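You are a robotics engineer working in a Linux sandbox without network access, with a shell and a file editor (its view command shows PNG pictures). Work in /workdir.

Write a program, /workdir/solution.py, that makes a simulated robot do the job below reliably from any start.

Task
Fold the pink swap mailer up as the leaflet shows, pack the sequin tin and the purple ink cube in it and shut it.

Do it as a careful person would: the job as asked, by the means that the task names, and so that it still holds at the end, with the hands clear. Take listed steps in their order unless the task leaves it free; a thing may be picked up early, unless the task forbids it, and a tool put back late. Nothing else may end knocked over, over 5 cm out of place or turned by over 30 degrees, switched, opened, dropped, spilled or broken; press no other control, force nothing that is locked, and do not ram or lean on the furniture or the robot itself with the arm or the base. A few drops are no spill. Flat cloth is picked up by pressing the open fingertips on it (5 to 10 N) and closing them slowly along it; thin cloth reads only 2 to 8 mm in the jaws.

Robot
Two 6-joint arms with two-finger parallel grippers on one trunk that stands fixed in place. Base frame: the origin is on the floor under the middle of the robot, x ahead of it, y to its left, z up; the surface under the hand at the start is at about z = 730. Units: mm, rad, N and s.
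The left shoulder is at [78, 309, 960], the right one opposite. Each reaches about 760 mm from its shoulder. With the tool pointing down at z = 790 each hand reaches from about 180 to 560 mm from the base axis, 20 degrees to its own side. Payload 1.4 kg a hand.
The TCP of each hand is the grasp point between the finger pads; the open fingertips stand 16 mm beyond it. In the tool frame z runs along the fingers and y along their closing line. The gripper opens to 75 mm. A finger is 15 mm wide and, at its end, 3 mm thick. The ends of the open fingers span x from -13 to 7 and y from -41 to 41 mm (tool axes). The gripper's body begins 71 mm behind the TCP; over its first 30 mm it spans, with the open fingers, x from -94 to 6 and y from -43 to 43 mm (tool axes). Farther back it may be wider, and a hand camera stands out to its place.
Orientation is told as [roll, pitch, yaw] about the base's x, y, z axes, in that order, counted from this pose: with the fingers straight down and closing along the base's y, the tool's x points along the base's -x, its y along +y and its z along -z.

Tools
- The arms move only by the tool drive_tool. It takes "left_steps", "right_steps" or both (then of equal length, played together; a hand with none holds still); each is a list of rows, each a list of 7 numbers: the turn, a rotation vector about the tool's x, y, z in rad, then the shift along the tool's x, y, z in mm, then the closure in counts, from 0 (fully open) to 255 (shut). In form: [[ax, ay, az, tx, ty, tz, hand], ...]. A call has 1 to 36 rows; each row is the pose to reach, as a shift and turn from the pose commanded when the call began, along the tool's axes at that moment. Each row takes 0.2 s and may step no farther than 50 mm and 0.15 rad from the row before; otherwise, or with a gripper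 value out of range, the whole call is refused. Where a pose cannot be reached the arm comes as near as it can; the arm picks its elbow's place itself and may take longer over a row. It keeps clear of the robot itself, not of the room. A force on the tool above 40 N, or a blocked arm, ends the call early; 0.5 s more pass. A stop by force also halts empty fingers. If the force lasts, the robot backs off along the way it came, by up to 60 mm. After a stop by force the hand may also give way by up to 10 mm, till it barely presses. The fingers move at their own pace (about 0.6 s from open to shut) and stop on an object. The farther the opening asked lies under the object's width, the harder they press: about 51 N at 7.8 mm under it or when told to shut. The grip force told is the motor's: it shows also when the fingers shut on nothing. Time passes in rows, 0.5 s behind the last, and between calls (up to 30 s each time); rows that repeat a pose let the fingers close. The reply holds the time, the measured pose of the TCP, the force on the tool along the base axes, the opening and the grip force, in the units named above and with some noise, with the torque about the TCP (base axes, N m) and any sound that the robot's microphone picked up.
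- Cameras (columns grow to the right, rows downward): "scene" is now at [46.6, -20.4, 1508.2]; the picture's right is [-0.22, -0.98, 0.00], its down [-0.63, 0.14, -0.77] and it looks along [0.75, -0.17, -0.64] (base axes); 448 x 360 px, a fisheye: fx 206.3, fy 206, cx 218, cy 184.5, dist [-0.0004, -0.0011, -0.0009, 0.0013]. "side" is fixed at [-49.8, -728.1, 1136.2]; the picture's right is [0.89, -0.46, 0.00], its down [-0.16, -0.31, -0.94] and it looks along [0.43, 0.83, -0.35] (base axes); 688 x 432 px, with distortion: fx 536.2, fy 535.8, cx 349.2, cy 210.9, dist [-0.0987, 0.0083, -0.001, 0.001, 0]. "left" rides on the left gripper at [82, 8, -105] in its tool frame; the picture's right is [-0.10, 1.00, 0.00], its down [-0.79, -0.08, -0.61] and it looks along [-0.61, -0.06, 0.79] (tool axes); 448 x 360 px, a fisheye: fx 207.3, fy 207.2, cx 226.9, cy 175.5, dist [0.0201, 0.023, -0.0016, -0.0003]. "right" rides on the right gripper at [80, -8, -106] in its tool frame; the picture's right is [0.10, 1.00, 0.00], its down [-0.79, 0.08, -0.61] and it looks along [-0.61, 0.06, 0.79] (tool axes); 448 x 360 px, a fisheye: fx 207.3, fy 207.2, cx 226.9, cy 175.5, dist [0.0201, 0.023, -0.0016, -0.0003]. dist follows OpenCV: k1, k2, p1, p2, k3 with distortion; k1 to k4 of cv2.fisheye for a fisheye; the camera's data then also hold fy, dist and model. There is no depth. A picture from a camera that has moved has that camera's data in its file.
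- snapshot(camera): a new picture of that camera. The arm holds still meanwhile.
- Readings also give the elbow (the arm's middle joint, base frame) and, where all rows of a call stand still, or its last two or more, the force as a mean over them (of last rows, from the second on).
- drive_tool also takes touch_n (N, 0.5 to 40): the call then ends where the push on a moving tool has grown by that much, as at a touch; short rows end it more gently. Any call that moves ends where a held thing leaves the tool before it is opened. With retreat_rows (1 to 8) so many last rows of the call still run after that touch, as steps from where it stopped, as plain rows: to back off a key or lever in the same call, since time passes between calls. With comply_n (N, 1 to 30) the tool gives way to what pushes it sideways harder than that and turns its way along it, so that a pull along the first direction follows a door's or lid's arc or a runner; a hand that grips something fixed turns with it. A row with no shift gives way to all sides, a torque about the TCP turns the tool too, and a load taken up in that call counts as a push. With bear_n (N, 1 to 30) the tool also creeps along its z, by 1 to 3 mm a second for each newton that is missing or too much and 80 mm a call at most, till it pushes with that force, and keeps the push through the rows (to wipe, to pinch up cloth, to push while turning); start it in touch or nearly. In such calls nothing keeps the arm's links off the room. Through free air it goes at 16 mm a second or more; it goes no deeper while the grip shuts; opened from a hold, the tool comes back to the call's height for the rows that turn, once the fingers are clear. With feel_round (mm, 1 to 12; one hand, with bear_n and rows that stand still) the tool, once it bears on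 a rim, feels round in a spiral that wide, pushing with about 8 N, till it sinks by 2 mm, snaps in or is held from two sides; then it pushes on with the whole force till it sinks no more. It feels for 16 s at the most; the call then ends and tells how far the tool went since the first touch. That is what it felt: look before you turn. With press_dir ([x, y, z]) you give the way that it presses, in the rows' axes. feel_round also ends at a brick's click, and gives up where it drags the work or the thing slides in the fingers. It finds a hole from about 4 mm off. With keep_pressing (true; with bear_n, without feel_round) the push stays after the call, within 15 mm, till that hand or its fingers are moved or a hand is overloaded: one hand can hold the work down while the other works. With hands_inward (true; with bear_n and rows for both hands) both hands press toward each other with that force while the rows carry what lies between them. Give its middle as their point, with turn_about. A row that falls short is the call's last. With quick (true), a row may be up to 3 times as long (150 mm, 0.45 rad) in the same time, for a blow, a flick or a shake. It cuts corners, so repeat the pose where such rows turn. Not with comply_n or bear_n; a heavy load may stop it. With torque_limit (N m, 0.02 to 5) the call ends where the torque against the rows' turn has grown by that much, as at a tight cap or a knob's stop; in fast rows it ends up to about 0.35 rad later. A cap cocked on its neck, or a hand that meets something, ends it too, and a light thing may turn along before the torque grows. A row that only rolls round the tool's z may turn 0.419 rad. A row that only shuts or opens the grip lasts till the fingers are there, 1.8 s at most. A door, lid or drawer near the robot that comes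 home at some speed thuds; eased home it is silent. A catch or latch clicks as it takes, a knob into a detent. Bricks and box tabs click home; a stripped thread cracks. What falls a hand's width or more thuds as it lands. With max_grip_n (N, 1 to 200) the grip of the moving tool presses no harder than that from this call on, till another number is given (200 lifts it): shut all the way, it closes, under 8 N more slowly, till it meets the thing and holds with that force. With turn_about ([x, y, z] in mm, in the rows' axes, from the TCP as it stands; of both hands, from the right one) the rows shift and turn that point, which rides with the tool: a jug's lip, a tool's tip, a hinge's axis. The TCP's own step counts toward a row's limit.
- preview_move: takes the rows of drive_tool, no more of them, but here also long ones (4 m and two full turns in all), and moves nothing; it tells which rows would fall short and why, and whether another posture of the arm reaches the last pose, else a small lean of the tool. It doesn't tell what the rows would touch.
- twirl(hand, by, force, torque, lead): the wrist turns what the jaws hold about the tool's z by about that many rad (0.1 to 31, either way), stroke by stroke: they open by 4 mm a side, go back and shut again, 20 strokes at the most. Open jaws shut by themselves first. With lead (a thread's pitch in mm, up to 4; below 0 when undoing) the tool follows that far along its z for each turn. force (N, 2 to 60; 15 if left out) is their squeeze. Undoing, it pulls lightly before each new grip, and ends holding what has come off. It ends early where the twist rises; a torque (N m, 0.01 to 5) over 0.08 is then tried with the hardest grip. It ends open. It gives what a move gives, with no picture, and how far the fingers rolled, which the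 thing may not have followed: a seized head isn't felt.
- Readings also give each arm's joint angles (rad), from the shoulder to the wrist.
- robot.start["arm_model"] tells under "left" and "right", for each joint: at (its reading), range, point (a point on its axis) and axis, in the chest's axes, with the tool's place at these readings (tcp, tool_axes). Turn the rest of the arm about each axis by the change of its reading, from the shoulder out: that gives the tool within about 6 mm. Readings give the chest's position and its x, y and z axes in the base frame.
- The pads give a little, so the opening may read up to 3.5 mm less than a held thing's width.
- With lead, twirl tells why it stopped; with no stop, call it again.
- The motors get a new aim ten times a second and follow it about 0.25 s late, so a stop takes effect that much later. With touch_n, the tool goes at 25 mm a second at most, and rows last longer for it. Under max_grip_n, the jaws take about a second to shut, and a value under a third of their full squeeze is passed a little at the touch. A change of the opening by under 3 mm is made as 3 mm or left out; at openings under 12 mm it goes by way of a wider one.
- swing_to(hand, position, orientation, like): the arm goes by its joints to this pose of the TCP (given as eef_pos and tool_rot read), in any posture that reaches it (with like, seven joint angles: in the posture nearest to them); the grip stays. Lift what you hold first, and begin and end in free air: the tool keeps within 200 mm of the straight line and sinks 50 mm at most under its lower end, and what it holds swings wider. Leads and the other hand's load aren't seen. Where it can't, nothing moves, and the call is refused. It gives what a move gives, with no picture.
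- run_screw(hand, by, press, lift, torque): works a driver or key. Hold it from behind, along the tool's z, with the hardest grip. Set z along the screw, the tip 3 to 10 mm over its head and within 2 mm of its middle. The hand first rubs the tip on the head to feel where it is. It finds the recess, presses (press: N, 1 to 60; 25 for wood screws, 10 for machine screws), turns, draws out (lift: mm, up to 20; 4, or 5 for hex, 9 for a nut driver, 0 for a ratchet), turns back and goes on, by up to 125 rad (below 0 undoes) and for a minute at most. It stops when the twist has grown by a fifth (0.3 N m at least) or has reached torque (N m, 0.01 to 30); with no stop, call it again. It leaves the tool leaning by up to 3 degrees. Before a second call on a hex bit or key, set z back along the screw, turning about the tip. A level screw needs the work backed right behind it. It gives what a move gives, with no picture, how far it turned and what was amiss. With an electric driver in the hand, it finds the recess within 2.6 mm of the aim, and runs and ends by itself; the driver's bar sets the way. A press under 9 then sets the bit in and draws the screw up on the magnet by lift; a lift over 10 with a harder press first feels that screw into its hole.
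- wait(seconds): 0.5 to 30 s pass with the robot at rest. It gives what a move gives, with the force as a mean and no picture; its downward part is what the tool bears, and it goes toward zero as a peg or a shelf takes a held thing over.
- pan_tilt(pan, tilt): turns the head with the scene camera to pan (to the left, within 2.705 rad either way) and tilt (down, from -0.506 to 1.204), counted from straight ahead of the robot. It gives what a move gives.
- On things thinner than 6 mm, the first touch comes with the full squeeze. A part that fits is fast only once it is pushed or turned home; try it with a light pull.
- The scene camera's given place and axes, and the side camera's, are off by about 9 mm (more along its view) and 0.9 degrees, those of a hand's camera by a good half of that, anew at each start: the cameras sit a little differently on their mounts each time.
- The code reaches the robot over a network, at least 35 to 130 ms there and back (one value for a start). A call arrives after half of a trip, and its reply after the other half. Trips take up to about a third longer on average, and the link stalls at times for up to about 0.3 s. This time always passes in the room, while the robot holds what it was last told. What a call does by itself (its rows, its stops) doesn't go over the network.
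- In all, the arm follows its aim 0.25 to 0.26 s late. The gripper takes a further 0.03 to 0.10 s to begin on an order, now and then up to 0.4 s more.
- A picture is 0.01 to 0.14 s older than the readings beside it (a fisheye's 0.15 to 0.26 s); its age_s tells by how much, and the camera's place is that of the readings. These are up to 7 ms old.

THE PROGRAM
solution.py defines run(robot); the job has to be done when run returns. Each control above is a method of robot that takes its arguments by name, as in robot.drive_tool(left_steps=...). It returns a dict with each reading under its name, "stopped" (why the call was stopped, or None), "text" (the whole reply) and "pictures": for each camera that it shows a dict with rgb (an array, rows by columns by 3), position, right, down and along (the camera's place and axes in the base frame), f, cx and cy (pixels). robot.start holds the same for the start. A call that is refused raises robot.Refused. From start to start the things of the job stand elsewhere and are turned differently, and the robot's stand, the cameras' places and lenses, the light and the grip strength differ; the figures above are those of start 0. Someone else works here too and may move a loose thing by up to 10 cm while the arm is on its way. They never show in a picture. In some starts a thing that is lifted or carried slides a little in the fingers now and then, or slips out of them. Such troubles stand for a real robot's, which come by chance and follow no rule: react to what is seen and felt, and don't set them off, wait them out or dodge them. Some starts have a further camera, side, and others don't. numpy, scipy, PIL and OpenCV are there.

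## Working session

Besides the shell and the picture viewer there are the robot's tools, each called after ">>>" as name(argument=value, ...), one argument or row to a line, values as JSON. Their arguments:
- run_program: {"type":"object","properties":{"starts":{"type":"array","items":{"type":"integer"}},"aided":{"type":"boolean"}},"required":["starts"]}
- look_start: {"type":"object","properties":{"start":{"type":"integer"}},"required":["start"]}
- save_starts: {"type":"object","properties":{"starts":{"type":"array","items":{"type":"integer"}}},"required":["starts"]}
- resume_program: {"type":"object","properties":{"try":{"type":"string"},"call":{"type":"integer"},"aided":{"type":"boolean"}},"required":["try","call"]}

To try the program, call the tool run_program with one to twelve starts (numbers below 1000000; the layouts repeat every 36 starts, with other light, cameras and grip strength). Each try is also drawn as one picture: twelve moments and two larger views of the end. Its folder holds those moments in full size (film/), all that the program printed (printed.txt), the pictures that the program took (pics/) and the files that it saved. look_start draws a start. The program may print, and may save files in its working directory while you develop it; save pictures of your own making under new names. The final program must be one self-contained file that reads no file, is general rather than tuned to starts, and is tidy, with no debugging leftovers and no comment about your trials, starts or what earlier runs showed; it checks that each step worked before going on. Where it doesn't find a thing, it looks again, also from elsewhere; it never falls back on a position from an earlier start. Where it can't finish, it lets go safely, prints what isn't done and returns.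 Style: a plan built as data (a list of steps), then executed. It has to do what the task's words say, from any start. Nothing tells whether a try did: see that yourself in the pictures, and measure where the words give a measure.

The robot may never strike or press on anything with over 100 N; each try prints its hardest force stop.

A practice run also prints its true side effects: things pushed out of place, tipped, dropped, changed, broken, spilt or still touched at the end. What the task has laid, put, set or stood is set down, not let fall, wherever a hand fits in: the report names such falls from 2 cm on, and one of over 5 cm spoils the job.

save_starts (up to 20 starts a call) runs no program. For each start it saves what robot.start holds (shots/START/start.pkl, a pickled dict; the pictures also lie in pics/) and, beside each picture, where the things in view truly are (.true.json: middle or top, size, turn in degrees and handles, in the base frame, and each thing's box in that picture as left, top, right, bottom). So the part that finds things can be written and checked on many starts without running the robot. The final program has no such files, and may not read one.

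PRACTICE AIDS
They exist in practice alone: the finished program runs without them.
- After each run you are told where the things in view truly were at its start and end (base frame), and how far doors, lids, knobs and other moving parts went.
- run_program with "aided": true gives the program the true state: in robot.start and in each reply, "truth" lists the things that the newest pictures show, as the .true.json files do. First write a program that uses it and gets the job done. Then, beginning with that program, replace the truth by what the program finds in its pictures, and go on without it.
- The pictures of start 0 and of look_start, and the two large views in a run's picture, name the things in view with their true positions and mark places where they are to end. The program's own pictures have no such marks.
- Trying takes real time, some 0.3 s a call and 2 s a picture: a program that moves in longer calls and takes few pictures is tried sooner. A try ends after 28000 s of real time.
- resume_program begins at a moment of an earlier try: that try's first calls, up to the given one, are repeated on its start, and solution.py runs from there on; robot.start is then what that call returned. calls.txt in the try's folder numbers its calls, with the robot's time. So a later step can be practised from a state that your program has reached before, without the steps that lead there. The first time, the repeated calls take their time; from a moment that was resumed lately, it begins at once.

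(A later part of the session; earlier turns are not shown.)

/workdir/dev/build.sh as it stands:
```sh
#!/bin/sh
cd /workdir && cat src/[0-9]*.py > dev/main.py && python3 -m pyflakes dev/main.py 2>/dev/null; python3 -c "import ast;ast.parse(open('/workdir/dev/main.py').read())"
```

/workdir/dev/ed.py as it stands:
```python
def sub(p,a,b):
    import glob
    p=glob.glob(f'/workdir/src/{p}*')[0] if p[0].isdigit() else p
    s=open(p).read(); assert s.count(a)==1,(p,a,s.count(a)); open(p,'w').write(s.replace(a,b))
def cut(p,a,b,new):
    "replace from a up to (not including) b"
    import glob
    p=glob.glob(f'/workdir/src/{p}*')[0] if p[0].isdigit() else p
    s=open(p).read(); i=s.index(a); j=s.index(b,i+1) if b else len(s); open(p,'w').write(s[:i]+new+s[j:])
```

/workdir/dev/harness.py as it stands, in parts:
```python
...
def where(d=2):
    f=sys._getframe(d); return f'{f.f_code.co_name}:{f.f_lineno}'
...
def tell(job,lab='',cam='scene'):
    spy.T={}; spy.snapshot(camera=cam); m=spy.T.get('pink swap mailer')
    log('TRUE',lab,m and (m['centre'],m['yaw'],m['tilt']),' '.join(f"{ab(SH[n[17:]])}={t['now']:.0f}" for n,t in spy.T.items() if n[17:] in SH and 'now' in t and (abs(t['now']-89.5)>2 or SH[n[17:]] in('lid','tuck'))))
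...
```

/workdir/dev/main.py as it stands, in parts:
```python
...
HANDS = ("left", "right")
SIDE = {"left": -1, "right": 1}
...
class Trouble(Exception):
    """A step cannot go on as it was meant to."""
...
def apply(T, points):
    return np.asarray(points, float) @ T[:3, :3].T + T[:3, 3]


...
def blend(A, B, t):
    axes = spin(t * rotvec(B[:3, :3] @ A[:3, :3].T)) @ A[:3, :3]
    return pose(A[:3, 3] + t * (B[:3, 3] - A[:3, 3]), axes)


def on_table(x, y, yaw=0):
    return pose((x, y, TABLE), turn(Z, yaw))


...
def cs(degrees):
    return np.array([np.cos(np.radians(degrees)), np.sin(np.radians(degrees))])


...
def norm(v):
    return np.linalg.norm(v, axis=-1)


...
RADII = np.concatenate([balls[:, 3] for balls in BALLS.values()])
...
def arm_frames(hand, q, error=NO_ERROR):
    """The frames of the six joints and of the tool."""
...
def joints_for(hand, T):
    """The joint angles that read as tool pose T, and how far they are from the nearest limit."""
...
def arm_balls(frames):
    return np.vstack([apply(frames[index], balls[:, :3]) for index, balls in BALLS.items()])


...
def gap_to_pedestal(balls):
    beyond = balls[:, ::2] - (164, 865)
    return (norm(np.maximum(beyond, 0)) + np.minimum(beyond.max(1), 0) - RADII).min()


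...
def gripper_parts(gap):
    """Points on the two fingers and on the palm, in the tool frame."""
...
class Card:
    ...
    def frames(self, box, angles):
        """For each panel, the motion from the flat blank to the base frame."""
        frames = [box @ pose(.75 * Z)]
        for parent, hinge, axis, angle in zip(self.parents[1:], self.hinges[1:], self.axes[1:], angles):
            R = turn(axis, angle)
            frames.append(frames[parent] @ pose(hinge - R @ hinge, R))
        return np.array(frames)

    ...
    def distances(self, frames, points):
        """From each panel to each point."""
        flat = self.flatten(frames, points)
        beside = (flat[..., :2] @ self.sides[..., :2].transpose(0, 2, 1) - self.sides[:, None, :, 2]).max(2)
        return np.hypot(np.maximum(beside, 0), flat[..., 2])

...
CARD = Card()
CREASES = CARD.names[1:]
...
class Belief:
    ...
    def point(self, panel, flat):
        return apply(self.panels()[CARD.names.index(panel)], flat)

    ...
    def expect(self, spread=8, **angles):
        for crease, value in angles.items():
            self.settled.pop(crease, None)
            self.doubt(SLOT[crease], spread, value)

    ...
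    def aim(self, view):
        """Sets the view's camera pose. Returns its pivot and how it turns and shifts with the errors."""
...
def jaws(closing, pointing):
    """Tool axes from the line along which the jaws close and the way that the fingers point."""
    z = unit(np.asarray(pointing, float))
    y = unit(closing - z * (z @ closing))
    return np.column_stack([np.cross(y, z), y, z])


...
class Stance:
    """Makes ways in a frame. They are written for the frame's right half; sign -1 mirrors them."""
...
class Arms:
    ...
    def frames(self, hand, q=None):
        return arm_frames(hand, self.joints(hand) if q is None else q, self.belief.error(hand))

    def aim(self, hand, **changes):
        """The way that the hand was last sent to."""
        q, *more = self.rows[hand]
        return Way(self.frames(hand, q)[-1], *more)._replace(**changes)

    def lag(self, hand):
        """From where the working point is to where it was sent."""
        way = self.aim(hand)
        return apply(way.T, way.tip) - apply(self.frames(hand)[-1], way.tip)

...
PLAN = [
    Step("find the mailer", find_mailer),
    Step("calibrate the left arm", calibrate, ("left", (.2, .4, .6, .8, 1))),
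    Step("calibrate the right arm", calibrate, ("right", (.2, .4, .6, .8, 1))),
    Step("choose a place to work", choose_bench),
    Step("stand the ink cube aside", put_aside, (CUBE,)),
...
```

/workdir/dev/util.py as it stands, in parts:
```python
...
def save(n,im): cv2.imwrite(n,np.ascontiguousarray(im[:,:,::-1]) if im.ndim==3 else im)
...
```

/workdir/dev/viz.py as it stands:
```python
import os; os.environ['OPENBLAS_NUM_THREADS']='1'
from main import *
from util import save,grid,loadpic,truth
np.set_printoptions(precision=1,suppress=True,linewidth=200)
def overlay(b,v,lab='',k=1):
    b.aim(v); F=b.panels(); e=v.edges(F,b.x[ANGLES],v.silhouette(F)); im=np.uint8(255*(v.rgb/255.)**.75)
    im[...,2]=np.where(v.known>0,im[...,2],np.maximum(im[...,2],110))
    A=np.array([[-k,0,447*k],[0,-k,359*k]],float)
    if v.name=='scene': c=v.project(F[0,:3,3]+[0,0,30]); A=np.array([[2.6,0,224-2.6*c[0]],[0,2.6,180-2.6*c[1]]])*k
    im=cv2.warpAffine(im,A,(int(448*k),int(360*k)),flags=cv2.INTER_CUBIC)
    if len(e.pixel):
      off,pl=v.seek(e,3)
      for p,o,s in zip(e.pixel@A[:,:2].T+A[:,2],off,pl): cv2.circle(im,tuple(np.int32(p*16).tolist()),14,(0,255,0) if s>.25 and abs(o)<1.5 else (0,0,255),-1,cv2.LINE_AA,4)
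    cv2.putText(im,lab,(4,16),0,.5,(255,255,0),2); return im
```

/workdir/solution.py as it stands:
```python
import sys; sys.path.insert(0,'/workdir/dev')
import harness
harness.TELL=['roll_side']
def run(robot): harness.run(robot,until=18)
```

```bash
cd /workdir && cp dev/main.py solution.py; sed -n '/STEP 11/,/STEP 13/p;/STEP 17/,$p' runs/104_start4019/log.txt | cut -c1-230; echo; for d in runs/100_* runs/093_*; do echo $d; grep -A2 "look roll_side:15[0-9][0-9] [lr] " $d/log.txt | cut -c1-150 | grep -v "^--" | awk '{printf "%s | ", substr($0,1,95)} NR%3==0{print ""}' | sed 's/roll_side:[0-9]*//g; s/move//g; s/look//g'; done 2>/dev/null | cut -c1-250
```

```text
164 STEP 11 raise the back wall
166 move press:1013 r lag [-0.5  1.   1.7] F [ 0.7 -0.6 12.9] g 0.0
168 move raise_back:1395 l lag [ 2.2 -2.8  2.5] F [-0.6  1.6  1.9] g 0.0
169 move raise_back:1396 l lag [ 2.7 -5.5  0. ] F [ 0.5  4.6 12.2] g 0.0
171 move raise_back:1398 l lag [1.5 0.9 1.5] F [ 0.8 -0.2 -0.2] g 0.0
172 move let_go:1031 l lag [ 1.7 -0.2  2.8] F [ 2.  -0.8 -0.1] g 0.0
173 move let_go:1031 r lag [ 0.2 -0.8  4.2] F [-1.3  0.3  0.2] g 0.0
177 look raise_back:1402 lrs [0.93] [397.  -4.  -3.] d [-9.1 -1.2  0.4]  F=26/25 B=91/91 L=5/4 T=-2/-1 LBE=1 RBE=-18/-19 
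177 STEP 12 raise the front wall and turn it to the robot
180 move turn_mailer:1421 r lag [ 0.  -1.5 -1.5] F [ 2.4 -0.1 -1.1] g 15.8
182 move turn_mailer:1425 r lag [-22.2 -10.3 -10. ] F [2.  0.7 2.4] g 1.5
184 move turn_mailer:1427 r lag [-8.1 -5.  -7.8] F [0.3 0.4 2.3] g 1.5
185 move let_go:1026 r lag [-8.1 -5.2 -7.9] F [-0.1  0.6  1.6] g 1.5
187 move let_go:1031 r lag [0.2 0.2 0.8] F [ 0.7  0.6 -1.6] g 23.3
191 look turn_mailer:1430 lrs [0.98] [423.   7. -70.] d [-10.7  -2.2  -0.2]  F=47/47 B=88/88 L=4/4 T=-0/-1 LBE=-15 RBE=-19/-19 
191 STEP 13 fold the right back ear in
253 STEP 17 roll the left side wall over and lock it
255 move straighten_back:1503 l lag [0.1 3.2 2.4] F [-0.1  1.7 -0.6] g 0.0
256 move straighten_back:1504 l lag [-1.8 -0.1 -3.4] F [-0.3 -1.5  0.7] g 0.0
259 look straighten_back:1505 lr [0.94] [419.   2. -90.] d [-7.3 -0.1 -0.2]  F=91/91 B=92/92 L=4/4 T=-1 LFE=85 LBE=85/81 RFE=86/86 RBE=82/81 
261 move roll_side:1524 r lag [ 1.  -2.2  1.1] F [-0.   0.2  0.3] g 1.5
262 TRUE  ([428.0, 3.0, 746.0], -90.0, 17) RFE=86 F=74 LI=0 RO=0 RBE=81 LT=0 RT=0 RI=-0 LO=0 B=87 RW=0 LFE=87
263 move roll_side:1525 l lag [2.6 0.1 2.8] F [-3.3  1.   0.2] g 0.0
264 TRUE  ([428.0, 1.0, 746.0], -90.0, 16) LI=-0 RFE=86 LT=-0 F=74 LO=1 RO=0 RBE=81 RT=0 LFE=87 LBE=81 RI=-0 B=87
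265 move roll_side:1526 r lag [ 0.1 -0.4  0.2] F [ 2.9 -2.5  2.7] g 1.5 l lag [1.1 0.5 3.2] F [-1.8 -0.5 -1.4] g 0.0
266 TRUE  ([429.0, 2.0, 731.0], -90.0, 0) LI=6 RFE=86 LT=6 RO=0 LO=11 RBE=81 RT=0 LFE=87 LBE=81 RI=-0 B=87
267 move roll_side:1532 l lag [0.8 1.9 0.5] F [-0.9 -1.   1. ] g 29.8
268 TRUE  ([429.0, 2.0, 731.0], -90.0, 0) LI=6 RFE=86 LT=7 LW=0 RO=0 RBE=81 RT=0 RI=-0
270 look roll_side:1533 l [0.96] [418.  -1. -90.] d [-11.3  -3.3  -0.5]  F=91/91 B=87 L=0 T=-2 LFE=84/89 LBE=83/89! LO=89/89 LT=9/6 LI=5/6 RFE=89/86 RBE=81/81 
271 move roll_side:1536 l lag [-1.6  5.2  2.6] F [-0.2  0.2  1.6] g 33.0
272 TRUE  ([430.0, 1.0, 731.0], -90.0, 0) LT=92 LI=10 RFE=86 RO=0 LW=0 RBE=81 RT=0 B=84
273 move roll_side:1538 l lag [-0.2 -1.1 -4.4] F [-0.6 -0.3  1.2] g 26.0
274 TRUE  ([430.0, 1.0, 731.0], -90.0, 0) LI=51 LT=101 RFE=86 RO=0 RBE=81 B=86 LW=0 RT=0
275 move roll_side:1541 l lag [-1.2 -3.  -5. ] F [-0.5 -0.1  1.9] g 5.9
276 TRUE  ([431.0, -1.0, 731.0], -91.0, 0) LI=106 LT=75 RFE=86 RO=0 RBE=81 LW=0 RT=0 B=86
278 HEARD click
278 move roll_side:1543 l lag [-1.1  1.  -0.8] F [ 0.1  0.7 11.4] g 6.3
279 TRUE  ([431.0, -1.0, 731.0], -91.0, 0) RFE=86 RO=0 RBE=81 LW=0 B=87 RT=0
280 move let_go:1026 l lag [-2.  -2.6 -3.3] F [-1.4 -1.9  2.1] g 6.3
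282 move let_go:1031 l lag [-0.2  1.   2. ] F [-0.   1.3 -1.7] g 28.3
285 look roll_side:1548 lr [0.9] [422.  -2. -91.] d [-9.3 -1.3 -0. ]  L=3 T=-2 RFE=85/86 RBE=81/81 
285 STEP 18 roll the right side wall over and lock it
286 move let_go:1026 r lag [ 0.7 -2.1 -0.1] F [-0.7  1.2  0.4] g 1.5
288 move let_go:1031 r lag [0.2 0.5 3. ] F [ 0.4 -0.5 -0.2] g 23.5
294 look bring_to_station:1446 lrs [0.99] [422.  -1. -91.] d [-9.  -2.   0.1]  L=4 T=-0 RFE=85 RBE=83 
297 look bring_to_station:1451 l [0.97] [423.  -1. -91.] d [-7.5 -1.8  0.4]  L=4/4 T=-0/-1 RFE=86/86 RBE=82/81 
299 move bring_to_station:1454 l lag [-1.   0.2 -1.5] F [-1.1 -0.   0.7] g 39.9
301 move bring_to_station:1457 l lag [-1.2 -1.7 -0.5] F [ 0.7  2.8 -0.3] g 1.5
304 look bring_to_station:1459 lr [0.97] [420.   1. -90.] d [-9.7 -2.2  0.2] tilt1 L=4/4 T=-0/-1 RFE=85/86 RBE=84/81 
306 move roll_side:1524 l lag [1.1 2.4 4. ] F [-0.1 -0.9 -0.5] g 1.5
307 TRUE  ([425.0, 5.0, 756.0], -90.0, 1) RI=-0 RT=0 LW=0 L=4 RO=0
308 move roll_side:1525 r lag [-0.4  0.1  1.3] F [ 0.2  0.5 -1.2] g 0.0
309 TRUE  ([425.0, 5.0, 756.0], -90.0, 1) RI=-0 RT=0 RO=0 RFE=86 RBE=81
310 move roll_side:1526 l lag [ 2.2  2.  -0.4] F [-0.5 -1.9  0.9] g 1.5 r lag [-1.   1.   2.6] F [ 0.2  0.4 -0.5] g 0.0
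311 TRUE  ([426.0, 5.0, 732.0], -90.0, 0) RI=6 RT=6 RO=12 RFE=86 RBE=81
312 move roll_side:1532 r lag [-0.1  2.3  1.2] F [ 1.  -0.2 -0.4] g 29.8
313 TRUE  ([426.0, 5.0, 731.0], -90.0, 0) RI=6 RT=6 RW=0
315 look roll_side:1533 r [0.94] [416.   4. -90.] d [-9.7 -1.3  0.2]  L=3 T=0 RFE=83/90! RBE=83/90! RO=90/90 RT=8/6 RI=5/6 
316 move roll_side:1536 r lag [0.2 4.3 2.5] F [ 0.1 -0.4  1.1] g 33.0
317 TRUE  ([426.0, 6.0, 731.0], -90.0, 0) RT=95 RI=10 RW=0
318 move roll_side:1538 r lag [ 2.  -2.  -3.9] F [-0.4 -0.9  0.8] g 25.8
319 TRUE  ([427.0, 6.0, 731.0], -90.0, 0) RI=50 RT=103
320 move roll_side:1541 r lag [ 3.3 -4.4 -4.2] F [-1.5 -0.5  3.6] g 5.9
321 TRUE  ([428.0, 8.0, 731.0], -89.0, 0) RI=109 RT=71 RW=0
323 HEARD click
323 move roll_side:1543 r lag [ 2.6 -2.  -1.5] F [-0.9 -0.6 12.6] g 6.3
324 TRUE  ([428.0, 8.0, 731.0], -89.0, 0) 
325 move let_go:1026 r lag [ 3.3 -4.7 -3.8] F [-0.4 -1.8  2.7] g 6.3
327 move let_go:1031 r lag [ 1.1 -2.2  1.5] F [-0.6  1.9 -1. ] g 28.3
330 look roll_side:1548 lr [0.86] [419.   7. -90.] d [-9.2 -0.6 -0.7]  L=2 T=-1 
330 END sim 578 real 709 cpu 33 pics 109

runs/100_start1045
262   l [0.98] [420.  -5. -90.] d [-6.2  2.7  0.7]  F=92/91 B=86/84 L=-4 T=-1 | 263   l lag [-2.1  3.1  0.6] F [ 0.7 -0.8  1.1] g 32.5 | 264   l lag [-0.  -2.5 -4.4] F [-1.2 -0.2  1.1] g 25.7 | 
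299   r [0.97] [419.   1. -91.] d [-6.3  5.4  1. ]  L=-3 T=-0 RFE=84/89 RBE=8 | 300   r lag [1.8 3.4 0.7] F [ 0.7 -0.1  0.8] g 32.5 | 301   r lag [ 0.6 -1.9 -4.5] F [ 0.5 -0.5  1.6] g 25.7 | 
runs/100_start1304
278   l [0.96] [416.  -2. -90.] d [ 0.1 -3.3 -1.3]  F=91/91 B=90 L=-5 T=-1 LF | 279   l lag [-1.3  1.1  0.8] F [-0.5  0.6  0.5] g 32.8 | 280   l lag [-0.4 -3.3 -3.2] F [ 0.3 -1.5  1.5] g 25.8 | 
315   r [0.92] [419.   1. -90.] d [ 2.5 -1.1 -0.9] tilt1 L=-2 T=0 RFE=85/89 R | 316   r lag [1.2 2.5 2.1] F [ 0.5 -0.5  0.8] g 32.5 | 317   r lag [ 0.4 -2.9 -4.6] F [ 0.2 -0.6  1.5] g 25.6 | 
runs/100_start2001
285   l [0.96] [419.  -1. -90.] d [-5.1  1.5 -0.7]  F=91/90 B=90/88 L=-4 T=-1 | 286   l lag [-1.2  4.3  1.2] F [ 0.3 -0.5  2.3] g 32.9 | 287   l lag [-0.5 -1.6 -3.2] F [0.2 0.2 0.9] g 25.9 | 
322   r [0.96] [418.   3. -90.] d [-4.2  3.1  0. ]  L=-2 T=-1 RFE=84/89 RBE=8 | 323   r lag [1.  3.4 0.4] F [-0.8  0.7  0.8] g 32.9 | 324   r lag [ 1.1 -2.4 -4.1] F [-0.7  0.1  1.3] g 25.9 | 
runs/100_start2010
293   l [0.96] [416.  -3. -90.] d [-17.9  -6.3  -1.1]  F=92/91 B=88/86 L=-3 T | 294   l lag [-1.2  3.3  0.8] F [0.4 0.5 1.1] g 32.9 | 295   l lag [-0.7 -1.4 -5.2] F [ 1.6 -0.2  1.9] g 26.0 | 
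330   r [0.94] [417.   5. -90.] d [-14.6  -3.   -0.8]  L=-3 T=-1 RFE=83/89! R | 331   r lag [1.3 3.8 2.6] F [-0.8 -0.1  1.8] g 32.6 | 332   r lag [-1.  -1.3 -3.1] F [-0.1 -0.5  1.9] g 24.4 | 
runs/100_start2039
272   l [0.96] [418.  -2. -91.] d [-10.4  -2.1   0.3]  F=92/90 B=86 L=2 T=-0  | 273   l lag [-0.3  6.3  2.2] F [-0.   0.1  2.2] g 32.8 | 274   l lag [-1.4 -0.8 -3.1] F [-0.3 -1.   0.8] g 25.8 | 
309   r [0.94] [420.   1. -90.] d [-7.5  0.3  0.6]  L=4 T=-0 RFE=84/89 RBE=85 | 310   r lag [-20.1 -15.6  -6.4] F [5.8 1.3 3.2] g 32.2 | 311   r lag [-20.3 -15.  -25.1] F [ 6.6 -2.4 11. ] g 25.6 | 
325   r [0.94] [424.   6. -89.] d [-8.1  1.4 -0.2]  L=3 T=2 RFE=84/89 RBE=84/ | 326   r lag [2.  3.  1.2] F [ 0.4 -1.1  2. ] g 33.2 | 327   r lag [-0.2 -1.7 -1.2] F [ 0.5 -0.4  1.4] g 26.2 | 
runs/100_start2042
283   l [0.97] [419.  -3. -90.] d [ 1.3 -1.2 -0.1]  F=91/90 B=89/86 L=-4 T=-1 | 284   l lag [-1.9  2.8 -0.7] F [-0.   0.3  0.9] g 32.5 | 285   l lag [ 0.2 -2.  -4.8] F [-0.4 -0.1  1.9] g 25.5 | 
320   r [0.92] [419.   3. -91.] d [3.4 1.7 0.4]  L=-2 T=-0 RFE=84/89 RBE=84/8 | 321   r lag [2.  2.9 1.2] F [ 0.2 -0.2  1.1] g 33.0 | 322   r lag [ 0.8 -2.9 -4.8] F [0.4 0.1 1.2] g 26.0 | 
runs/100_start2062
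287   l [0.94] [417.  -1. -90.] d [-6.7  0.5 -0.2]  F=92/91 B=88 L=-4 T=-1 LF | 288   l lag [0.4 5.4 0.7] F [-0.3 -0.7  1.2] g 33.0 | 289   l lag [ 0.4 -0.8 -3.1] F [ 1.  -0.3  1.1] g 26.0 | 
324   r [0.88] [419.   3. -90.] d [-5.2  2.6  0.9] tilt1 L=-2 T=0 RFE=85/90 R | 325   r lag [0.2 4.  2. ] F [ 0.  -0.7  2.1] g 32.8 | 326   r lag [-0.8 -1.9 -4.3] F [-1.2 -0.9  1.5] g 26.0 | 
runs/100_start2063
271   l [0.96] [420.  -4. -90.] d [-7.8 -6.9 -0.2] tilt1 F=91/90 B=89/86 L=-4 | 272   l lag [-1.7  4.6  2.3] F [ 0.1 -0.2  1.1] g 32.9 | 273   l lag [-1.8 -2.  -4.2] F [-0.1 -0.4  1.6] g 25.9 | 
308   r [0.96] [419.   1. -90.] d [-6.4 -5.8 -0.3]  L=-2 T=-0 RFE=83/89! RBE= | 309   r lag [1.6 3.8 1.3] F [-0.3  0.7  1.2] g 32.5 | 310   r lag [ 0.2 -1.6 -1.5] F [-0.7 -0.2  0.4] g 25.2 | 
runs/100_start2073
285   l [0.98] [417.  -4. -90.] d [-3.9  1.   0.1]  F=92/91 B=90/87 L=-4 T=1  | 286   l lag [-1.6  3.6  1.6] F [ 0.1 -0.2  1.8] g 32.6 | 287   l lag [ 0.2 -2.  -4.2] F [ 0.1 -0.5  2.3] g 25.6 | 
322   r [0.96] [417.   2. -90.] d [-3.1  2.7 -0.3]  L=-2 T=-0 RFE=83/89 RBE=8 | 323   r lag [1.6 3.1 1.6] F [-0.5 -0.4  1. ] g 32.6 | 324   r lag [ 2.  -2.9 -4.7] F [-0.7 -0.7  1.6] g 25.6 | 
runs/100_start2092
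289   l [0.97] [419.  -6. -90.] d [-8.9  0.2  0. ]  F=90/90 B=86/84 L=-3 T=-1 | 290   l lag [-1.7  4.1  1.6] F [ 0.3 -0.5  1.4] g 32.6 | 291   l lag [ 0.  -1.2 -3.4] F [-0.9 -0.2  2.1] g 25.8 | 
326   r [0.99] [416.   5. -89.] d [-8.3  1.4 -0.4]  L=-3 T=-1 RFE=84/89 RBE=8 | 327   r lag [1.7 2.7 2.6] F [-0.3  0.2  1.7] g 33.0 | 328   r lag [ 1.7 -2.5 -3.6] F [-0.1 -1.3  1.5] g 25.8 | 
runs/093_start32
270   l [0.94] [418.  -3. -90.] d [-7.4  1.7 -0.3]  F=93/91 B=87/85 L=2 T=-2  | 271   l lag [0.2 4.2 1.6] F [ 0.4 -1.   1.9] g 33.1 | 272   l lag [-1.5 -1.9 -3.7] F [0.6 0.  0.8] g 25.8 | 
307   r [0.98] [420.   1. -91.] d [-6.3  2.5  0.3]  L=2 T=0 RFE=86/89 RBE=84/ | 308   r lag [-0.   5.4  2.6] F [ 0.  -0.3  0.9] g 33.1 | 309   r lag [-0.4 -1.5 -4. ] F [0.6 0.2 2.2] g 25.8 | 
runs/093_start42
274   l [0.96] [419.  -4. -91.] d [-5.8 -6.8 -0.8]  F=91/91 B=89/86 L=-4 T=1  | 275   l lag [-1.2  4.3  1. ] F [0.5 0.  1.5] g 32.9 | 276   l lag [ 1.3 -1.1 -4.2] F [-0.2 -0.3  2.3] g 26.0 | 
311   r [0.96] [418.   3. -90.] d [-5.9 -4.9 -0.7]  L=-2 T=-0 RFE=83/89! RBE= | 312   r lag [0.4 3.1 0.9] F [-0.3  0.   1.9] g 32.4 | 313   r lag [ 0.7 -2.8 -4.7] F [-0.  -1.4  1.8] g 25.5 | 
runs/093_start45
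270   l [0.93] [417.  -5. -89.] d [-9.3 -0.7  0.6] tilt1 F=93/91 B=87/84 L=-3 | 271   l lag [0.1 6.3 3.4] F [ 0.4 -1.2  1.1] g 33.0 | 272   l lag [-0.9 -1.  -2.2] F [ 0.3 -0.   1. ] g 26.2 | 
307   r [0.96] [417.   0. -90.] d [-7.7  1.1  0.6]  L=-1 T=0 RFE=83/89! RBE=8 | 308   r lag [0.6 4.3 1.2] F [0.4 0.  1. ] g 33.2 | 309   r lag [ 0.8 -3.1 -4.5] F [-0.1 -0.3  0.7] g 26.5 | 
runs/093_start532
263   l [0.99] [420.  -1. -90.] d [-3.4 -3.8 -0.9]  F=91/90 B=90/88 L=-4 T=-1 | 264   l lag [-1.1  3.2  0.3] F [-0.2  0.2  1.3] g 32.9 | 265   l lag [ 0.4 -2.8 -3.1] F [0.  0.2 0.8] g 26.0 | 
300   r [0.95] [421.   1. -91.] d [-2.2 -3.2 -0.6]  L=-3 T=-0 RFE=82/89! RBE= | 301   r lag [0.8 3.5 0.6] F [-0.5 -0.5  1.1] g 32.9 | 302   r lag [ 1.4 -2.2 -5. ] F [-1.1  0.8  1.7] g 26.0 | 
runs/093_start56
259   l [0.98] [418.  -4. -91.] d [-4.7 -2.2 -0.6]  F=92/91 B=90/87 L=-4 T=0  | 260   l lag [-1.5  3.1  1.9] F [-0.5 -0.2  1.1] g 33.1 | 261   l lag [ 0.7 -1.9 -3.4] F [ 0.3 -0.2  1.3] g 26.3 | 
296   r [0.95] [418.   2. -91.] d [-4.3  0.  -0.7]  L=-2 T=-1 RFE=83/89! RBE= | 297   r lag [2.4 2.5 0.4] F [0.3 0.  1.4] g 32.9 | 298   r lag [ 1.5 -2.8 -4.4] F [0.8 0.5 1.1] g 25.9 | 
runs/093_start70
270   l [0.96] [420.  -3. -90.] d [-9.3  5.7 -0.3]  F=92/91 B=87/85 L=-4 T=1  | 271   l lag [0.3 3.7 0.5] F [ 0.1 -0.5  1.1] g 33.0 | 272   l lag [ 0.1 -2.4 -3.6] F [0.1 0.4 1. ] g 26.0 | 
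307   r [0.84] [419.   1. -91.] d [-8.   8.1  0.1] tilt1 L=-2 T=0 RFE=85/89 R | 308   r lag [1.3 3.3 0.4] F [-0.2  0.2  1.3] g 32.5 | 309   r lag [-0.7 -1.9 -3.5] F [ 0.  -0.7  1.3] g 25.5 | 
runs/093_start71
258   l [0.96] [417.  -5. -90.] d [ 3.9 -1.7 -1.1]  F=92/91 B=86/84 L=-3 T=0  | 259   l lag [-1.7  2.9  0.3] F [-0.8  0.2  1.6] g 33.0 | 260   l lag [ 0.  -1.6 -3.2] F [-0.8 -1.1  1.8] g 26.0 | 
295   r [0.94] [418.   2. -90.] d [4.4 0.3 0.1]  L=-3 T=-0 RFE=84/89 RBE=84/8 | 296   r lag [1.  4.  0.8] F [ 0.3 -1.2  1.2] g 33.2 | 297   r lag [ 1.9 -0.8 -2.4] F [-0.9 -0.6  1.1] g 26.2 | 
runs/093_start73
271   l [0.96] [418.  -5. -90.] d [-1.3  9.4  0.8]  F=91/91 B=90/87 L=-4 T=-0 | 272   l lag [-1.9  4.5  0.5] F [-0.1  0.1  1.7] g 33.1 | 273   l lag [-1.1 -2.4 -5. ] F [ 0.3 -0.4  1. ] g 25.3 | 
308   r [0.97] [419.  -0. -91.] d [-0.8  9.9  0.4]  L=-2 T=0 RFE=84/90 RBE=84 | 309   r lag [1.  4.5 2. ] F [ 0.3 -1.6  1.7] g 32.9 | 310   r lag [ 1.7 -2.  -4.5] F [ 0.3 -0.3  2. ] g 26.0 | 
runs/093_start75
289   l [0.99] [418.  -3. -90.] d [-3.4 -1.  -0.8]  F=92/91 B=89/87 L=-4 T=-1 | 290   l lag [-1.7  1.8  0.5] F [0.5 0.5 1.1] g 33.1 | 291   l lag [-1.1 -2.5 -4. ] F [ 0.3 -0.3  1.5] g 26.2 | 
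326   r [0.97] [417.   1. -90.] d [-1.9  0.2  0.1]  L=-2 T=0 RFE=83/89! RBE=8 | 327   r lag [2.1 2.3 0.2] F [ 0.4 -0.2  1.1] g 33.0 | 328   r lag [ 1.1 -2.4 -3.8] F [ 0.2 -0.1  2.1] g 25.9 | 
runs/093_start77
269   l [0.97] [419.  -4. -90.] d [-6.5  0.3 -0. ]  F=92/91 B=89/86 L=-4 T=-1 | 270   l lag [-1.1  4.1  1.7] F [-0.8 -0.4  1.6] g 33.0 | 271   l lag [ 0.6 -1.2 -5. ] F [-0.6 -0.4  0.6] g 26.1 | 
306   r [0.96] [418.   1. -90.] d [-3.7  1.1  0.1]  L=-2 T=-1 RFE=83/89! RBE= | 307   r lag [0.9 4.7 3. ] F [-0.4 -0.3  1.6] g 33.0 | 308   r lag [ 1.7 -1.8 -2.9] F [-0.1  0.   2.1] g 26.1 | 
runs/093_start96
289   l [0.96] [421.  -2. -91.] d [-2.1 -1.8 -0.9]  F=91/90 B=89/87 L=-4 T=-0 | 290   l lag [-1.8  4.1  1.4] F [-0.1  0.5  1.4] g 33.0 | 291   l lag [-1.  -2.1 -4. ] F [ 0.  -0.4  0.9] g 26.0 | 
326   r [0.96] [419.   2. -90.] d [-2.8 -0.5 -0.5]  L=-2 T=-0 RFE=84/90 RBE=8 | 327   r lag [1.7 2.8 0. ] F [ 1.1 -0.8  1.2] g 32.8 | 328   r lag [ 1.8 -2.1 -4.3] F [-0.  -0.9  1.3] g 26.0 | 
runs/093_start99
285   l [0.99] [434.  -5. -90.] d [-13.2  -1.2  -0.9]  F=92/92 B=89/87 L=-3 T | 286   l lag [-2.8  3.3  1.4] F [ 0.3 -0.4  1.3] g 32.9 | 287   l lag [-0.9 -1.6 -2.9] F [-0.1 -0.6  0.8] g 26.2 | 
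322   r [0.96] [432.   2. -89.] d [-12.6  -0.4  -0.4]  L=-2 T=-0 RFE=85/89 RB | 323   r lag [1.8 3.8 0.6] F [ 0.3 -1.   3. ] g 32.9 | 324   r lag [ 2.1 -1.5 -4.6] F [-0.4 -0.1  1.1] g 25.9 | 
```

```bash
cd /workdir && grep -H "look raise_back" runs/{083,089,093,100,104}*/log.txt | sed 's/.log.txt//; s/look raise_back:[0-9]* lrs//' | awk '{o=$1; for(i=1;i<=NF;i++) if($i~/^(B|L|LBE|RBE)=/) o=o" "$i; print o}' | column -c 200; cat > solution.py <<'E'
import sys; sys.path.insert(0,'/workdir/dev')
import harness, main
from main import *
move1=harness.move
def move(arms,paths,*a,**k):
    w=harness.where()
    if w.startswith('roll_side') and k.get('hold')==10 and k.get('speed')==40:
        (h,ways),=paths.items(); last=arms.aim(h)
        for way in ways[:2]:
            for t in (.33,.66,1):
                move1(arms,{h:[way._replace(T=blend(last.T,way.T,t),force=last.force+t*(way.force-last.force))]},speed=40)
                for c in ('right','scene'): harness.tell(None,c,c)
            last=way
        raise SystemExit
    return move1(arms,paths,*a,**k)
harness.move=move
def run(robot):
    try: harness.run(robot,resume=('100_start2039',283),until=18)
    except SystemExit: pass
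E
```

```text
bash: column: command not found
```

>>> resume_program(
  try="100_start2039",
  call=283,
  aided=true,
)

```text
start 2039: the program ran to its end; ended at 559 s after 44 calls; force stops 0; side effects: swap box front is still touched; swap box flap is still touched; swap box right inner is still touched; picture: runs/105_start2039/film.png
truly, at the start (base frame, mm): pink swap mailer middle [477.0, -35.0, 731.0], turned -21.0 degrees; sequin tin middle [533.0, -250.0, 739.0], turned 145.0 degrees; pink swap mailer inside top [479.0, -32.0, 732.0], turned -21.0 degrees; purple ink cube middle [419.0, 236.0, 739.0], turned 174.0 degrees; teal pennant middle [382.0, 585.0, 738.0], turned -90.0 degrees; purple pennant middle [452.0, 560.0, 738.0], turned -90.0 degrees; yellow pennant middle [452.0, 635.0, 738.0], turned -90.0 degrees; pink pennant middle [382.0, 685.0, 738.0], turned -90.0 degrees; letter r sticker middle [522.0, 585.0, 738.0], turned -90.0 degrees; beige release board middle [487.0, 632.0, 732.0], turned -90.0 degrees; letter t sticker middle [592.0, 560.0, 738.0], turned -90.0 degrees; letter c sticker middle [522.0, 685.0, 738.0], turned -90.0 degrees; pink swap mailer left lid wing middle [448.0, 138.0, 731.0], turned to 0.0 degrees (shut 90.0, open 0.0)
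truly, at the end (base frame, mm): pink swap mailer middle [436.0, 11.0, 731.0], turned -87.0 degrees; sequin tin middle [551.0, -266.0, 739.0], turned 139.0 degrees; pink swap mailer inside top [440.0, 11.0, 732.0], turned -87.0 degrees; purple ink cube middle [400.0, 333.0, 739.0], turned -175.0 degrees; pink swap mailer right inner wall middle [440.0, -67.0, 805.0], turned to 2.7 degrees (shut 90.0, open 0.0); pink swap mailer right wall top middle [440.0, -75.0, 781.0], turned to 23.2 degrees (shut 90.0, open 0.0); pink swap mailer left front ear middle [402.0, 88.0, 754.0], turned to 89.4 degrees (shut 90.0, open 0.0); pink swap mailer left wall top middle [431.0, 89.0, 779.0], turned to 87.8 degrees (shut 90.0, open 0.0); pink swap mailer left inner wall middle [432.0, 86.0, 756.0], turned to 91.3 degrees (shut 90.0, open 0.0); pink swap mailer front wall middle [385.0, 8.0, 755.0], turned to 89.6 degrees (shut 90.0, open 0.0); pink swap mailer right lid wing middle [492.0, -76.0, 831.0], turned to 0.2 degrees (shut 90.0, open 0.0); pink swap mailer right outer wall middle [440.0, -73.0, 755.0], turned to 83.0 degrees (shut 90.0, open 0.0); pink swap mailer left outer wall middle [431.0, 92.0, 755.0], turned to 89.4 degrees (shut 90.0, open 0.0); pink swap mailer right front ear middle [411.0, -70.0, 754.0], turned to 89.0 degrees (shut 90.0, open 0.0); pink swap mailer right back ear middle [470.0, -67.0, 754.0], turned to 88.8 degrees (shut 90.0, open 0.0); pink swap mailer left back ear middle [461.0, 91.0, 754.0], turned to 89.4 degrees (shut 90.0, open 0.0)
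truly, parts that move: pink swap mailer left lid wing turns from 90 (shut) to 0 (open) degrees: 0 at the start, 0 to 0.1 on the way, 0 at the end; pink swap mailer front wall turns from 90 (shut) to 0 (open) degrees: 0 at the start, 0 to 91.6 on the way, 89.6 at the end; pink swap mailer left front ear turns from 90 (shut) to 0 (open) degrees: -0 at the start, -0 to 155.4 on the way, 89.4 at the end; pink swap mailer right front ear turns from 90 (shut) to 0 (open) degrees: -0 at the start, -0 to 154.3 on the way, 89 at the end; pink swap mailer tuck flap turns from 90 (shut) to 0 (open) degrees: -0 at the start, -12 to 23.4 on the way, -0.7 at the end; pink swap mailer left back ear turns from 90 (shut) to 0 (open) degrees: 0 at the start, -30.4 to 146.2 on the way, 89.4 at the end; pink swap mailer left outer wall turns from 90 (shut) to 0 (open) degrees: -0 at the start, -0 to 90.5 on the way, 89.4 at the end; pink swap mailer left wall top turns from 90 (shut) to 0 (open) degrees: -0 at the start, -0 to 101.3 on the way, 87.8 at the end
```

```bash
cd /workdir && cp dev/main.py solution.py; tail -22 runs/105_start2039/log.txt | cut -c1-170;  grep -H "look raise_back" runs/{083,089,093,100,104}*/log.txt | sed 's/.log.txt//; s/runs.//; s/look raise_back:[0-9]* lrs//' | awk '{o=$1; for(i=1;i<=NF;i++) if($i~/^(B|L)=/) o=o" "$i; printf "%s; ", o}'; python3 - <<'E'
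from PIL import Image, ImageDraw
import glob
names=sorted(glob.glob('/workdir/runs/105_start2039/pics/*right.png'))[-7:-1]
W=Image.new('RGB',(448*3,360*2))
for k,n in enumerate(names):
    im=Image.open(n).convert('RGB').crop((150,40,398,240)).resize((448,360),Image.BICUBIC).point(lambda v:min(255,int(v*1.7))); ImageDraw.Draw(im).text((5,5),n[-14:],fill='yellow'); W.paste(im,(448*(k%3),360*(k//3)))
W.save('/tmp/m.png')
E
```

```text
305 move move:15 r lag [-0.1  2.3  0.8] F [ 0.7  0.7 -1.1] g 0.0
306 move move:15 l lag [-0.3  1.3 -1.8] F [-2.3 -1.6  3. ] g 1.6 r lag [-1.   0.4  3.2] F [-0.1 -0.  -0.5] g 0.0
307 move move:15 r lag [-1.6  1.3  2. ] F [ 1.4 -0.4 -0.3] g 29.8
309 look roll_side:1533 r [0.94] [419.   0. -91.] d [-7.5  0.1  0.4]  L=4 T=0 RFE=83/89! RBE=84/89 RO=90/90 RT=8/6 RI=5/6 
310 move move:11 r lag [-2.3  0.3  3.8] F [ 1.2 -1.3  0.1] g 29.8
311 TRUE right ([427.0, 0.0, 731.0], -91.0, 0) RI=10 RT=11 RW=0
312 TRUE scene ([427.0, 0.0, 731.0], -91.0, 0) RI=10 RT=11 RW=0
313 move move:11 r lag [-0.9  1.8  3.4] F [1.8 1.5 0. ] g 29.8
314 TRUE right ([427.0, 0.0, 731.0], -91.0, 0) RI=13 RT=22 RW=0
315 TRUE scene ([427.0, 0.0, 731.0], -91.0, 0) RI=13 RT=22 RW=0
316 move move:11 r lag [-0.7  4.   4.3] F [ 2.  -1.6  0.5] g 29.8
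317 TRUE right ([427.0, 0.0, 731.0], -91.0, 0) RT=35 RI=13 RW=0
318 TRUE scene ([427.0, 0.0, 731.0], -91.0, 0) RT=35 RI=13 RW=0
319 move move:11 r lag [-1.1  4.   1.4] F [ 2.1 -1.6  0.2] g 32.8
320 TRUE right ([427.0, 0.0, 731.0], -91.0, 0) RT=43 RI=13 RW=0
321 TRUE scene ([427.0, 0.0, 731.0], -91.0, 0) RT=43 RI=13 RW=0
322 move move:11 r lag [-7.  -4.9 -1.9] F [4.1 0.  1.1] g 32.6
323 TRUE right ([432.0, 5.0, 731.0], -89.0, 0) RT=36 RI=7 RW=0
324 TRUE scene ([432.0, 5.0, 731.0], -89.0, 0) RT=36 RI=7 RW=0
325 move move:11 r lag [-16.6 -15.5  -7.9] F [7.3 1.5 2.6] g 32.2
326 TRUE right ([436.0, 11.0, 731.0], -87.0, 0) RI=3 RT=23 RW=0 RO=83
327 TRUE scene ([436.0, 11.0, 731.0], -87.0, 0) RI=3 RT=23 RW=0 RO=83
083_start0:166 B=93/95 L=-2/-0; 083_start1:173 B=94/94 L=-0/-1; 083_start10:188 B=91/92 L=0/-0; 083_start11:178 B=95/95 L=-1/-1; 083_start12:211 B=94/95 L=-2/-1; 083_start13:177 B=91/91 L=3/2; 083_start13:190 B=96/97 L=-1/-0; 083_start14:160 B=96/96 L=1/-1; 083_start20:197 B=94/95 L=-3/-1; 083_start27:178 B=91/90 L=1/2; 083_start27:191 B=96/96 L=0/-0; 083_start3:191 B=95/96 L=1/-1; 083_start34:173 B=94/95 L=-1/-1; 083_start5:165 B=94/95 L=-4/-0; 089_start234:169 B=93/94 L=-1/-1; 089_start29:188 B=95/96 L=-2/-1; 089_start30:187 B=92/93 L=1/1; 089_start31:188 B=95/95 L=-2/-1; 089_start33:181 B=95/96 L=-1/-1; 089_start35:193 B=97/97 L=-3/-1; 089_start38:181 B=96/96 L=-2/-1; 089_start40:211 B=95/95 L=-2/-1; 089_start43:194 B=91/91 L=4/6; 089_start44:176 B=95/96 L=-0/-1; 089_start532:210 B=95/95 L=-2/-1; 093_start32:181 B=92/92 L=4/4; 093_start42:185 B=93/93 L=0/-1; 093_start45:181 B=92/92 L=0/0; 093_start532:174 B=94/95 L=-3/-1; 093_start56:170 B=94/95 L=-1/-1; 093_start70:181 B=92/92 L=2/-0; 093_start71:175 B=96/97 L=-2/-1; 093_start73:182 B=96/96 L=-2/-1; 093_start75:200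 B=94/96 L=-2/-1; 093_start77:180 B=95/96 L=-3/-1; 093_start96:200 B=95/96 L=-4/-1; 093_start99:196 B=93/95 L=-2/-1; 100_start1045:179 B=95/95 L=-2/-1; 100_start1304:189 B=96/96 L=-2/-1; 100_start2001:196 B=95/96 L=-1/-1; 100_start2010:204 B=94/95 L=-2/-1; 100_start2039:183 B=91/91 L=4/5; 100_start2042:194 B=95/96 L=-1/-1; 100_start2062:198 B=94/95 L=-1/-1; 100_start2063:182 B=95/96 L=-1/-1; 100_start2073:196 B=95/95 L=-1/-1; 100_start2092:206 B=95/96 L=-1/-1; 104_start4019:177 B=91/91 L=5/4; 
```

View /tmp/m.png

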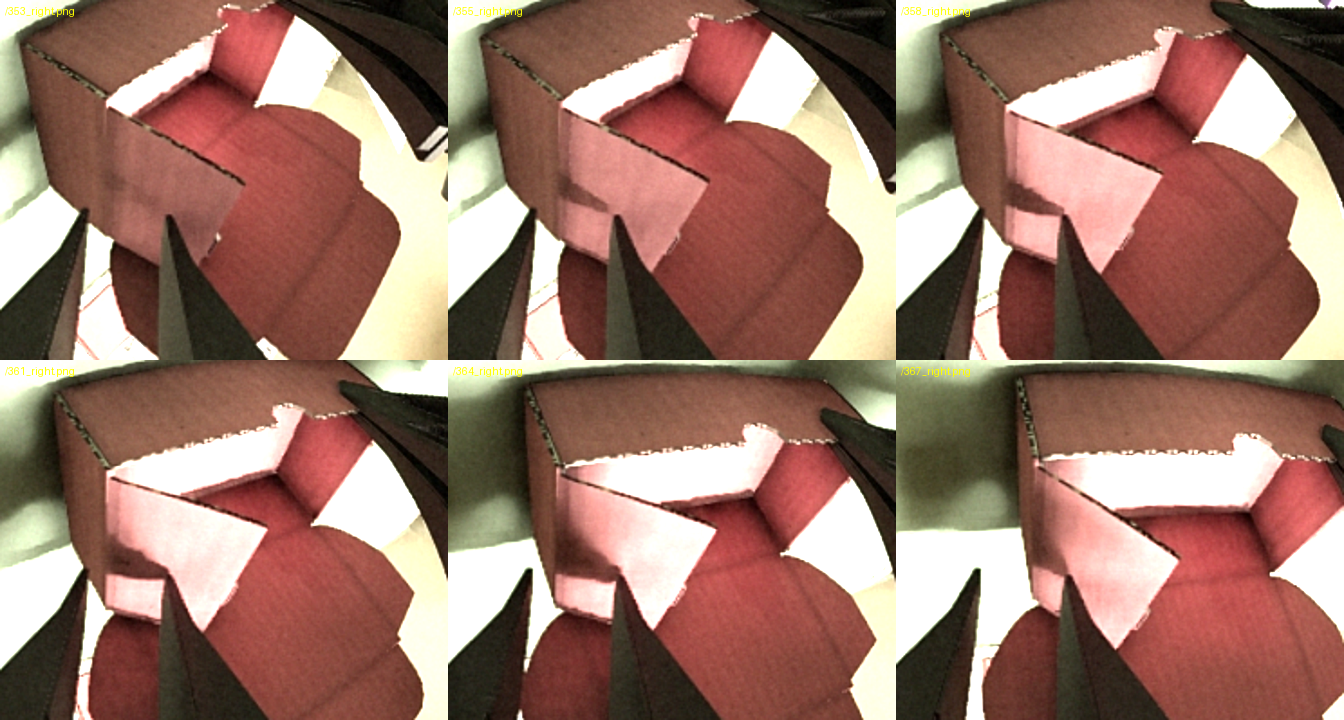

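```bash
cd /workdir; cat > /tmp/c.py <<'E'
import sys; sys.path.insert(0,'/workdir/dev')
from main import *
np.set_printoptions(precision=0,suppress=True)
box=on_table(420,0,-90)
for hand in HANDS[1:]:
  at=Stance(box,SIDE[hand])
  def finger(x, z, lean, gap, which=0, y=0, slant=28):
    (c, s), (along, aft) = cs(lean), cs(slant)
    return at((x, y, z), jaws(np.array([-c, 0, s]), (-s * along, aft, -c * along)), np.array([5, which * gap / 2, 16]), (0,0,0), gap)
  for slant,y in ((28,0),(28,-5),(32,0),(35,0)):
    for lid in (-6,-2,2,6):
        ang=np.zeros(16); 
        for k,v in dict(front=89,back=88.5,lid=lid).items(): ang[CREASES.index(k)]=v
        F=CARD.frames(box,ang); out=[]
        for row in ((62,72,30,30,1),(58,65,15,32,1),(54,58,0,33,1),(54,48,0,33,1),(83,33,0,30,-1),(82,22,0,26,-1),(82,7,0,26,-1),(78.5,5,0,3,0)):
            w=finger(*row,y=y,slant=slant); q,room=joints_for(hand,w.T); B=arm_balls(arm_frames(hand,q))
            idx=[CARD.names.index(n) for n in ('lid','tuck',hand+'_wing')]
            d=(CARD.distances(F,B)[idx]-RADII); P=apply(w.T,np.vstack(gripper_parts(row[3])))
            out.append(f"{d.min():.0f}/{CARD.distances(F,P)[idx].min():.0f}(r{room:.2f},p{gap_to_pedestal(B):.0f})")
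        print(slant,y,lid,*out)
E
python3 /tmp/c.py
```

```text
28 0 -6 40/35(r0.83,p100) 26/21(r0.98,p100) 23/20(r1.17,p100) 21/19(r1.16,p100) 19/17(r1.15,p100) 18/15(r1.14,p100) 16/13(r1.13,p100) 16/13(r1.10,p100)
28 0 -2 36/30(r0.83,p100) 18/12(r0.98,p100) 13/11(r1.17,p100) 13/11(r1.16,p100) 12/10(r1.15,p100) 11/9(r1.14,p100) 10/8(r1.13,p100) 10/8(r1.10,p100)
28 0 2 33/24(r0.83,p100) 10/3(r0.98,p100) 4/2(r1.17,p100) 4/2(r1.16,p100) 4/2(r1.15,p100) 4/3(r1.14,p100) 4/3(r1.13,p100) 4/3(r1.10,p100)
28 0 6 29/19(r0.83,p100) 6/5(r0.98,p100) -6/6(r1.17,p100) -5/3(r1.16,p100) -4/4(r1.15,p100) -3/4(r1.14,p100) -2/3(r1.13,p100) -1/3(r1.10,p100)
28 -5 -6 43/40(r0.81,p95) 30/26(r0.96,p95) 27/25(r1.15,p95) 26/24(r1.14,p95) 24/22(r1.13,p95) 23/20(r1.12,p95) 21/18(r1.11,p95) 21/18(r1.08,p95)
28 -5 -2 39/34(r0.81,p95) 22/17(r0.96,p95) 18/16(r1.15,p95) 18/16(r1.14,p95) 17/15(r1.13,p95) 16/14(r1.12,p95) 15/13(r1.11,p95) 15/13(r1.08,p95)
28 -5 2 35/29(r0.81,p95) 14/7(r0.96,p95) 9/7(r1.15,p95) 9/7(r1.14,p95) 9/7(r1.13,p95) 9/8(r1.12,p95) 9/8(r1.11,p95) 9/8(r1.08,p95)
28 -5 6 33/23(r0.81,p95) 8/4(r0.96,p95) -1/2(r1.15,p95) 0/1(r1.14,p95) 1/0(r1.13,p95) 2/1(r1.12,p95) 3/2(r1.11,p95) 4/2(r1.08,p95)
32 0 -6 47/41(r0.76,p95) 35/30(r0.91,p95) 32/29(r1.09,p95) 30/27(r1.08,p95) 28/26(r1.08,p95) 27/24(r1.07,p95) 25/22(r1.06,p95) 25/22(r1.03,p95)
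32 0 -2 43/36(r0.76,p95) 26/21(r0.91,p95) 22/20(r1.09,p95) 22/19(r1.08,p95) 21/18(r1.08,p95) 20/18(r1.07,p95) 19/17(r1.06,p95) 19/17(r1.03,p95)
32 0 2 39/30(r0.76,p95) 18/12(r0.91,p95) 13/11(r1.09,p95) 13/11(r1.08,p95) 13/11(r1.08,p95) 13/11(r1.07,p95) 13/11(r1.06,p95) 13/11(r1.03,p95)
32 0 6 34/24(r0.76,p95) 12/5(r0.91,p95) 3/1(r1.09,p95) 4/2(r1.08,p95) 5/3(r1.08,p95) 6/4(r1.07,p95) 7/5(r1.06,p95) 7/6(r1.03,p95)
35 0 -6 48/45(r0.71,p91) 41/37(r0.86,p91) 38/35(r1.04,p91) 37/34(r1.03,p91) 35/32(r1.03,p91) 34/31(r1.02,p91) 32/29(r1.01,p91) 32/29(r0.98,p91)
35 0 -2 47/40(r0.71,p91) 33/28(r0.86,p91) 29/26(r1.04,p91) 28/26(r1.03,p91) 27/25(r1.03,p91) 27/24(r1.02,p91) 26/23(r1.01,p91) 26/23(r0.98,p91)
35 0 2 42/34(r0.71,p91) 24/18(r0.86,p91) 19/17(r1.04,p91) 20/17(r1.03,p91) 20/17(r1.03,p91) 20/17(r1.02,p91) 20/17(r1.01,p91) 20/17(r0.98,p91)
35 0 6 37/28(r0.71,p91) 17/10(r0.86,p91) 10/8(r1.04,p91) 10/8(r1.03,p91) 12/10(r1.03,p91) 12/11(r1.02,p91) 14/12(r1.01,p91) 14/12(r0.98,p91)
```

```bash
cd /workdir && python3 - <<'E'
import sys
sys.path.insert(0,'dev')
from ed import sub
sub('86','''    outer, top, inner = (f"{hand}_{part}" for part in ("outer", "top", "inner"))

    def finger(x, z, lean, gap, which=0, force=(0, 0), y=0, slant=28):''','''    outer, top, inner = (f"{hand}_{part}" for part in ("outer", "top", "inner"))
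    off_lid = 30 + np.clip(job.belief["lid"], 0, 6) + 2 * job.attempt  # the slant that keeps the gripper's body clear

    def finger(x, z, lean, gap, which=0, force=(0, 0), y=0, slant=off_lid):''')
sub('86','''    rising = ((150, 50, 50, 0, 0, (-.3, .3)), (125, 72, 50, 0, 0, (-.5, .2)),
              (100, 82, 50, 20, 1, (-.8, 0)), (75, 80, 50, 30, 1, (-.8, -.5)))
    arms.move({hand: [finger(*row, y=-12) for row in rising]}, speed=70)
''','''    rising = [finger(*row, y=-12) for row in ((150, 50, 50, 0, 0, (-.3, .3)), (125, 72, 50, 0, 0, (-.5, .2)),
                                              (100, 82, 50, 20, 1, (-.8, 0)), (75, 80, 50, 30, 1, (-.8, -.5)))]
    arms.move({hand: rising}, speed=70)
''')
sub('86','''speed=40, hold=10)
''','''speed=40, hold=10)
    if norm(arms.lag(hand)) > 15:
        arms.move({hand: rising[::-1]}, speed=50)
        job.belief.expect(**{outer: 55, top: 30, inner: 10})
        raise Trouble("the side wall does not roll over")
''')
E
sh dev/build.sh; awk 'length>120' dev/main.py; timeout 500 python3 dev/dry.py "range(0,6)" 1 q; cat > solution.py <<'E'
import sys; sys.path.insert(0,'/workdir/dev')
import harness, main, inspect
exec(inspect.getsource(main.roll_side).replace('off_lid = 30','off_lid = 28 if job.attempt==0 else 30'),vars(main))
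main.PLAN[18]=main.PLAN[18]._replace(action=main.roll_side)
def run(robot): harness.run(robot,resume=('100_start2039',283),until=18)
E
```

```text
(no output)
```

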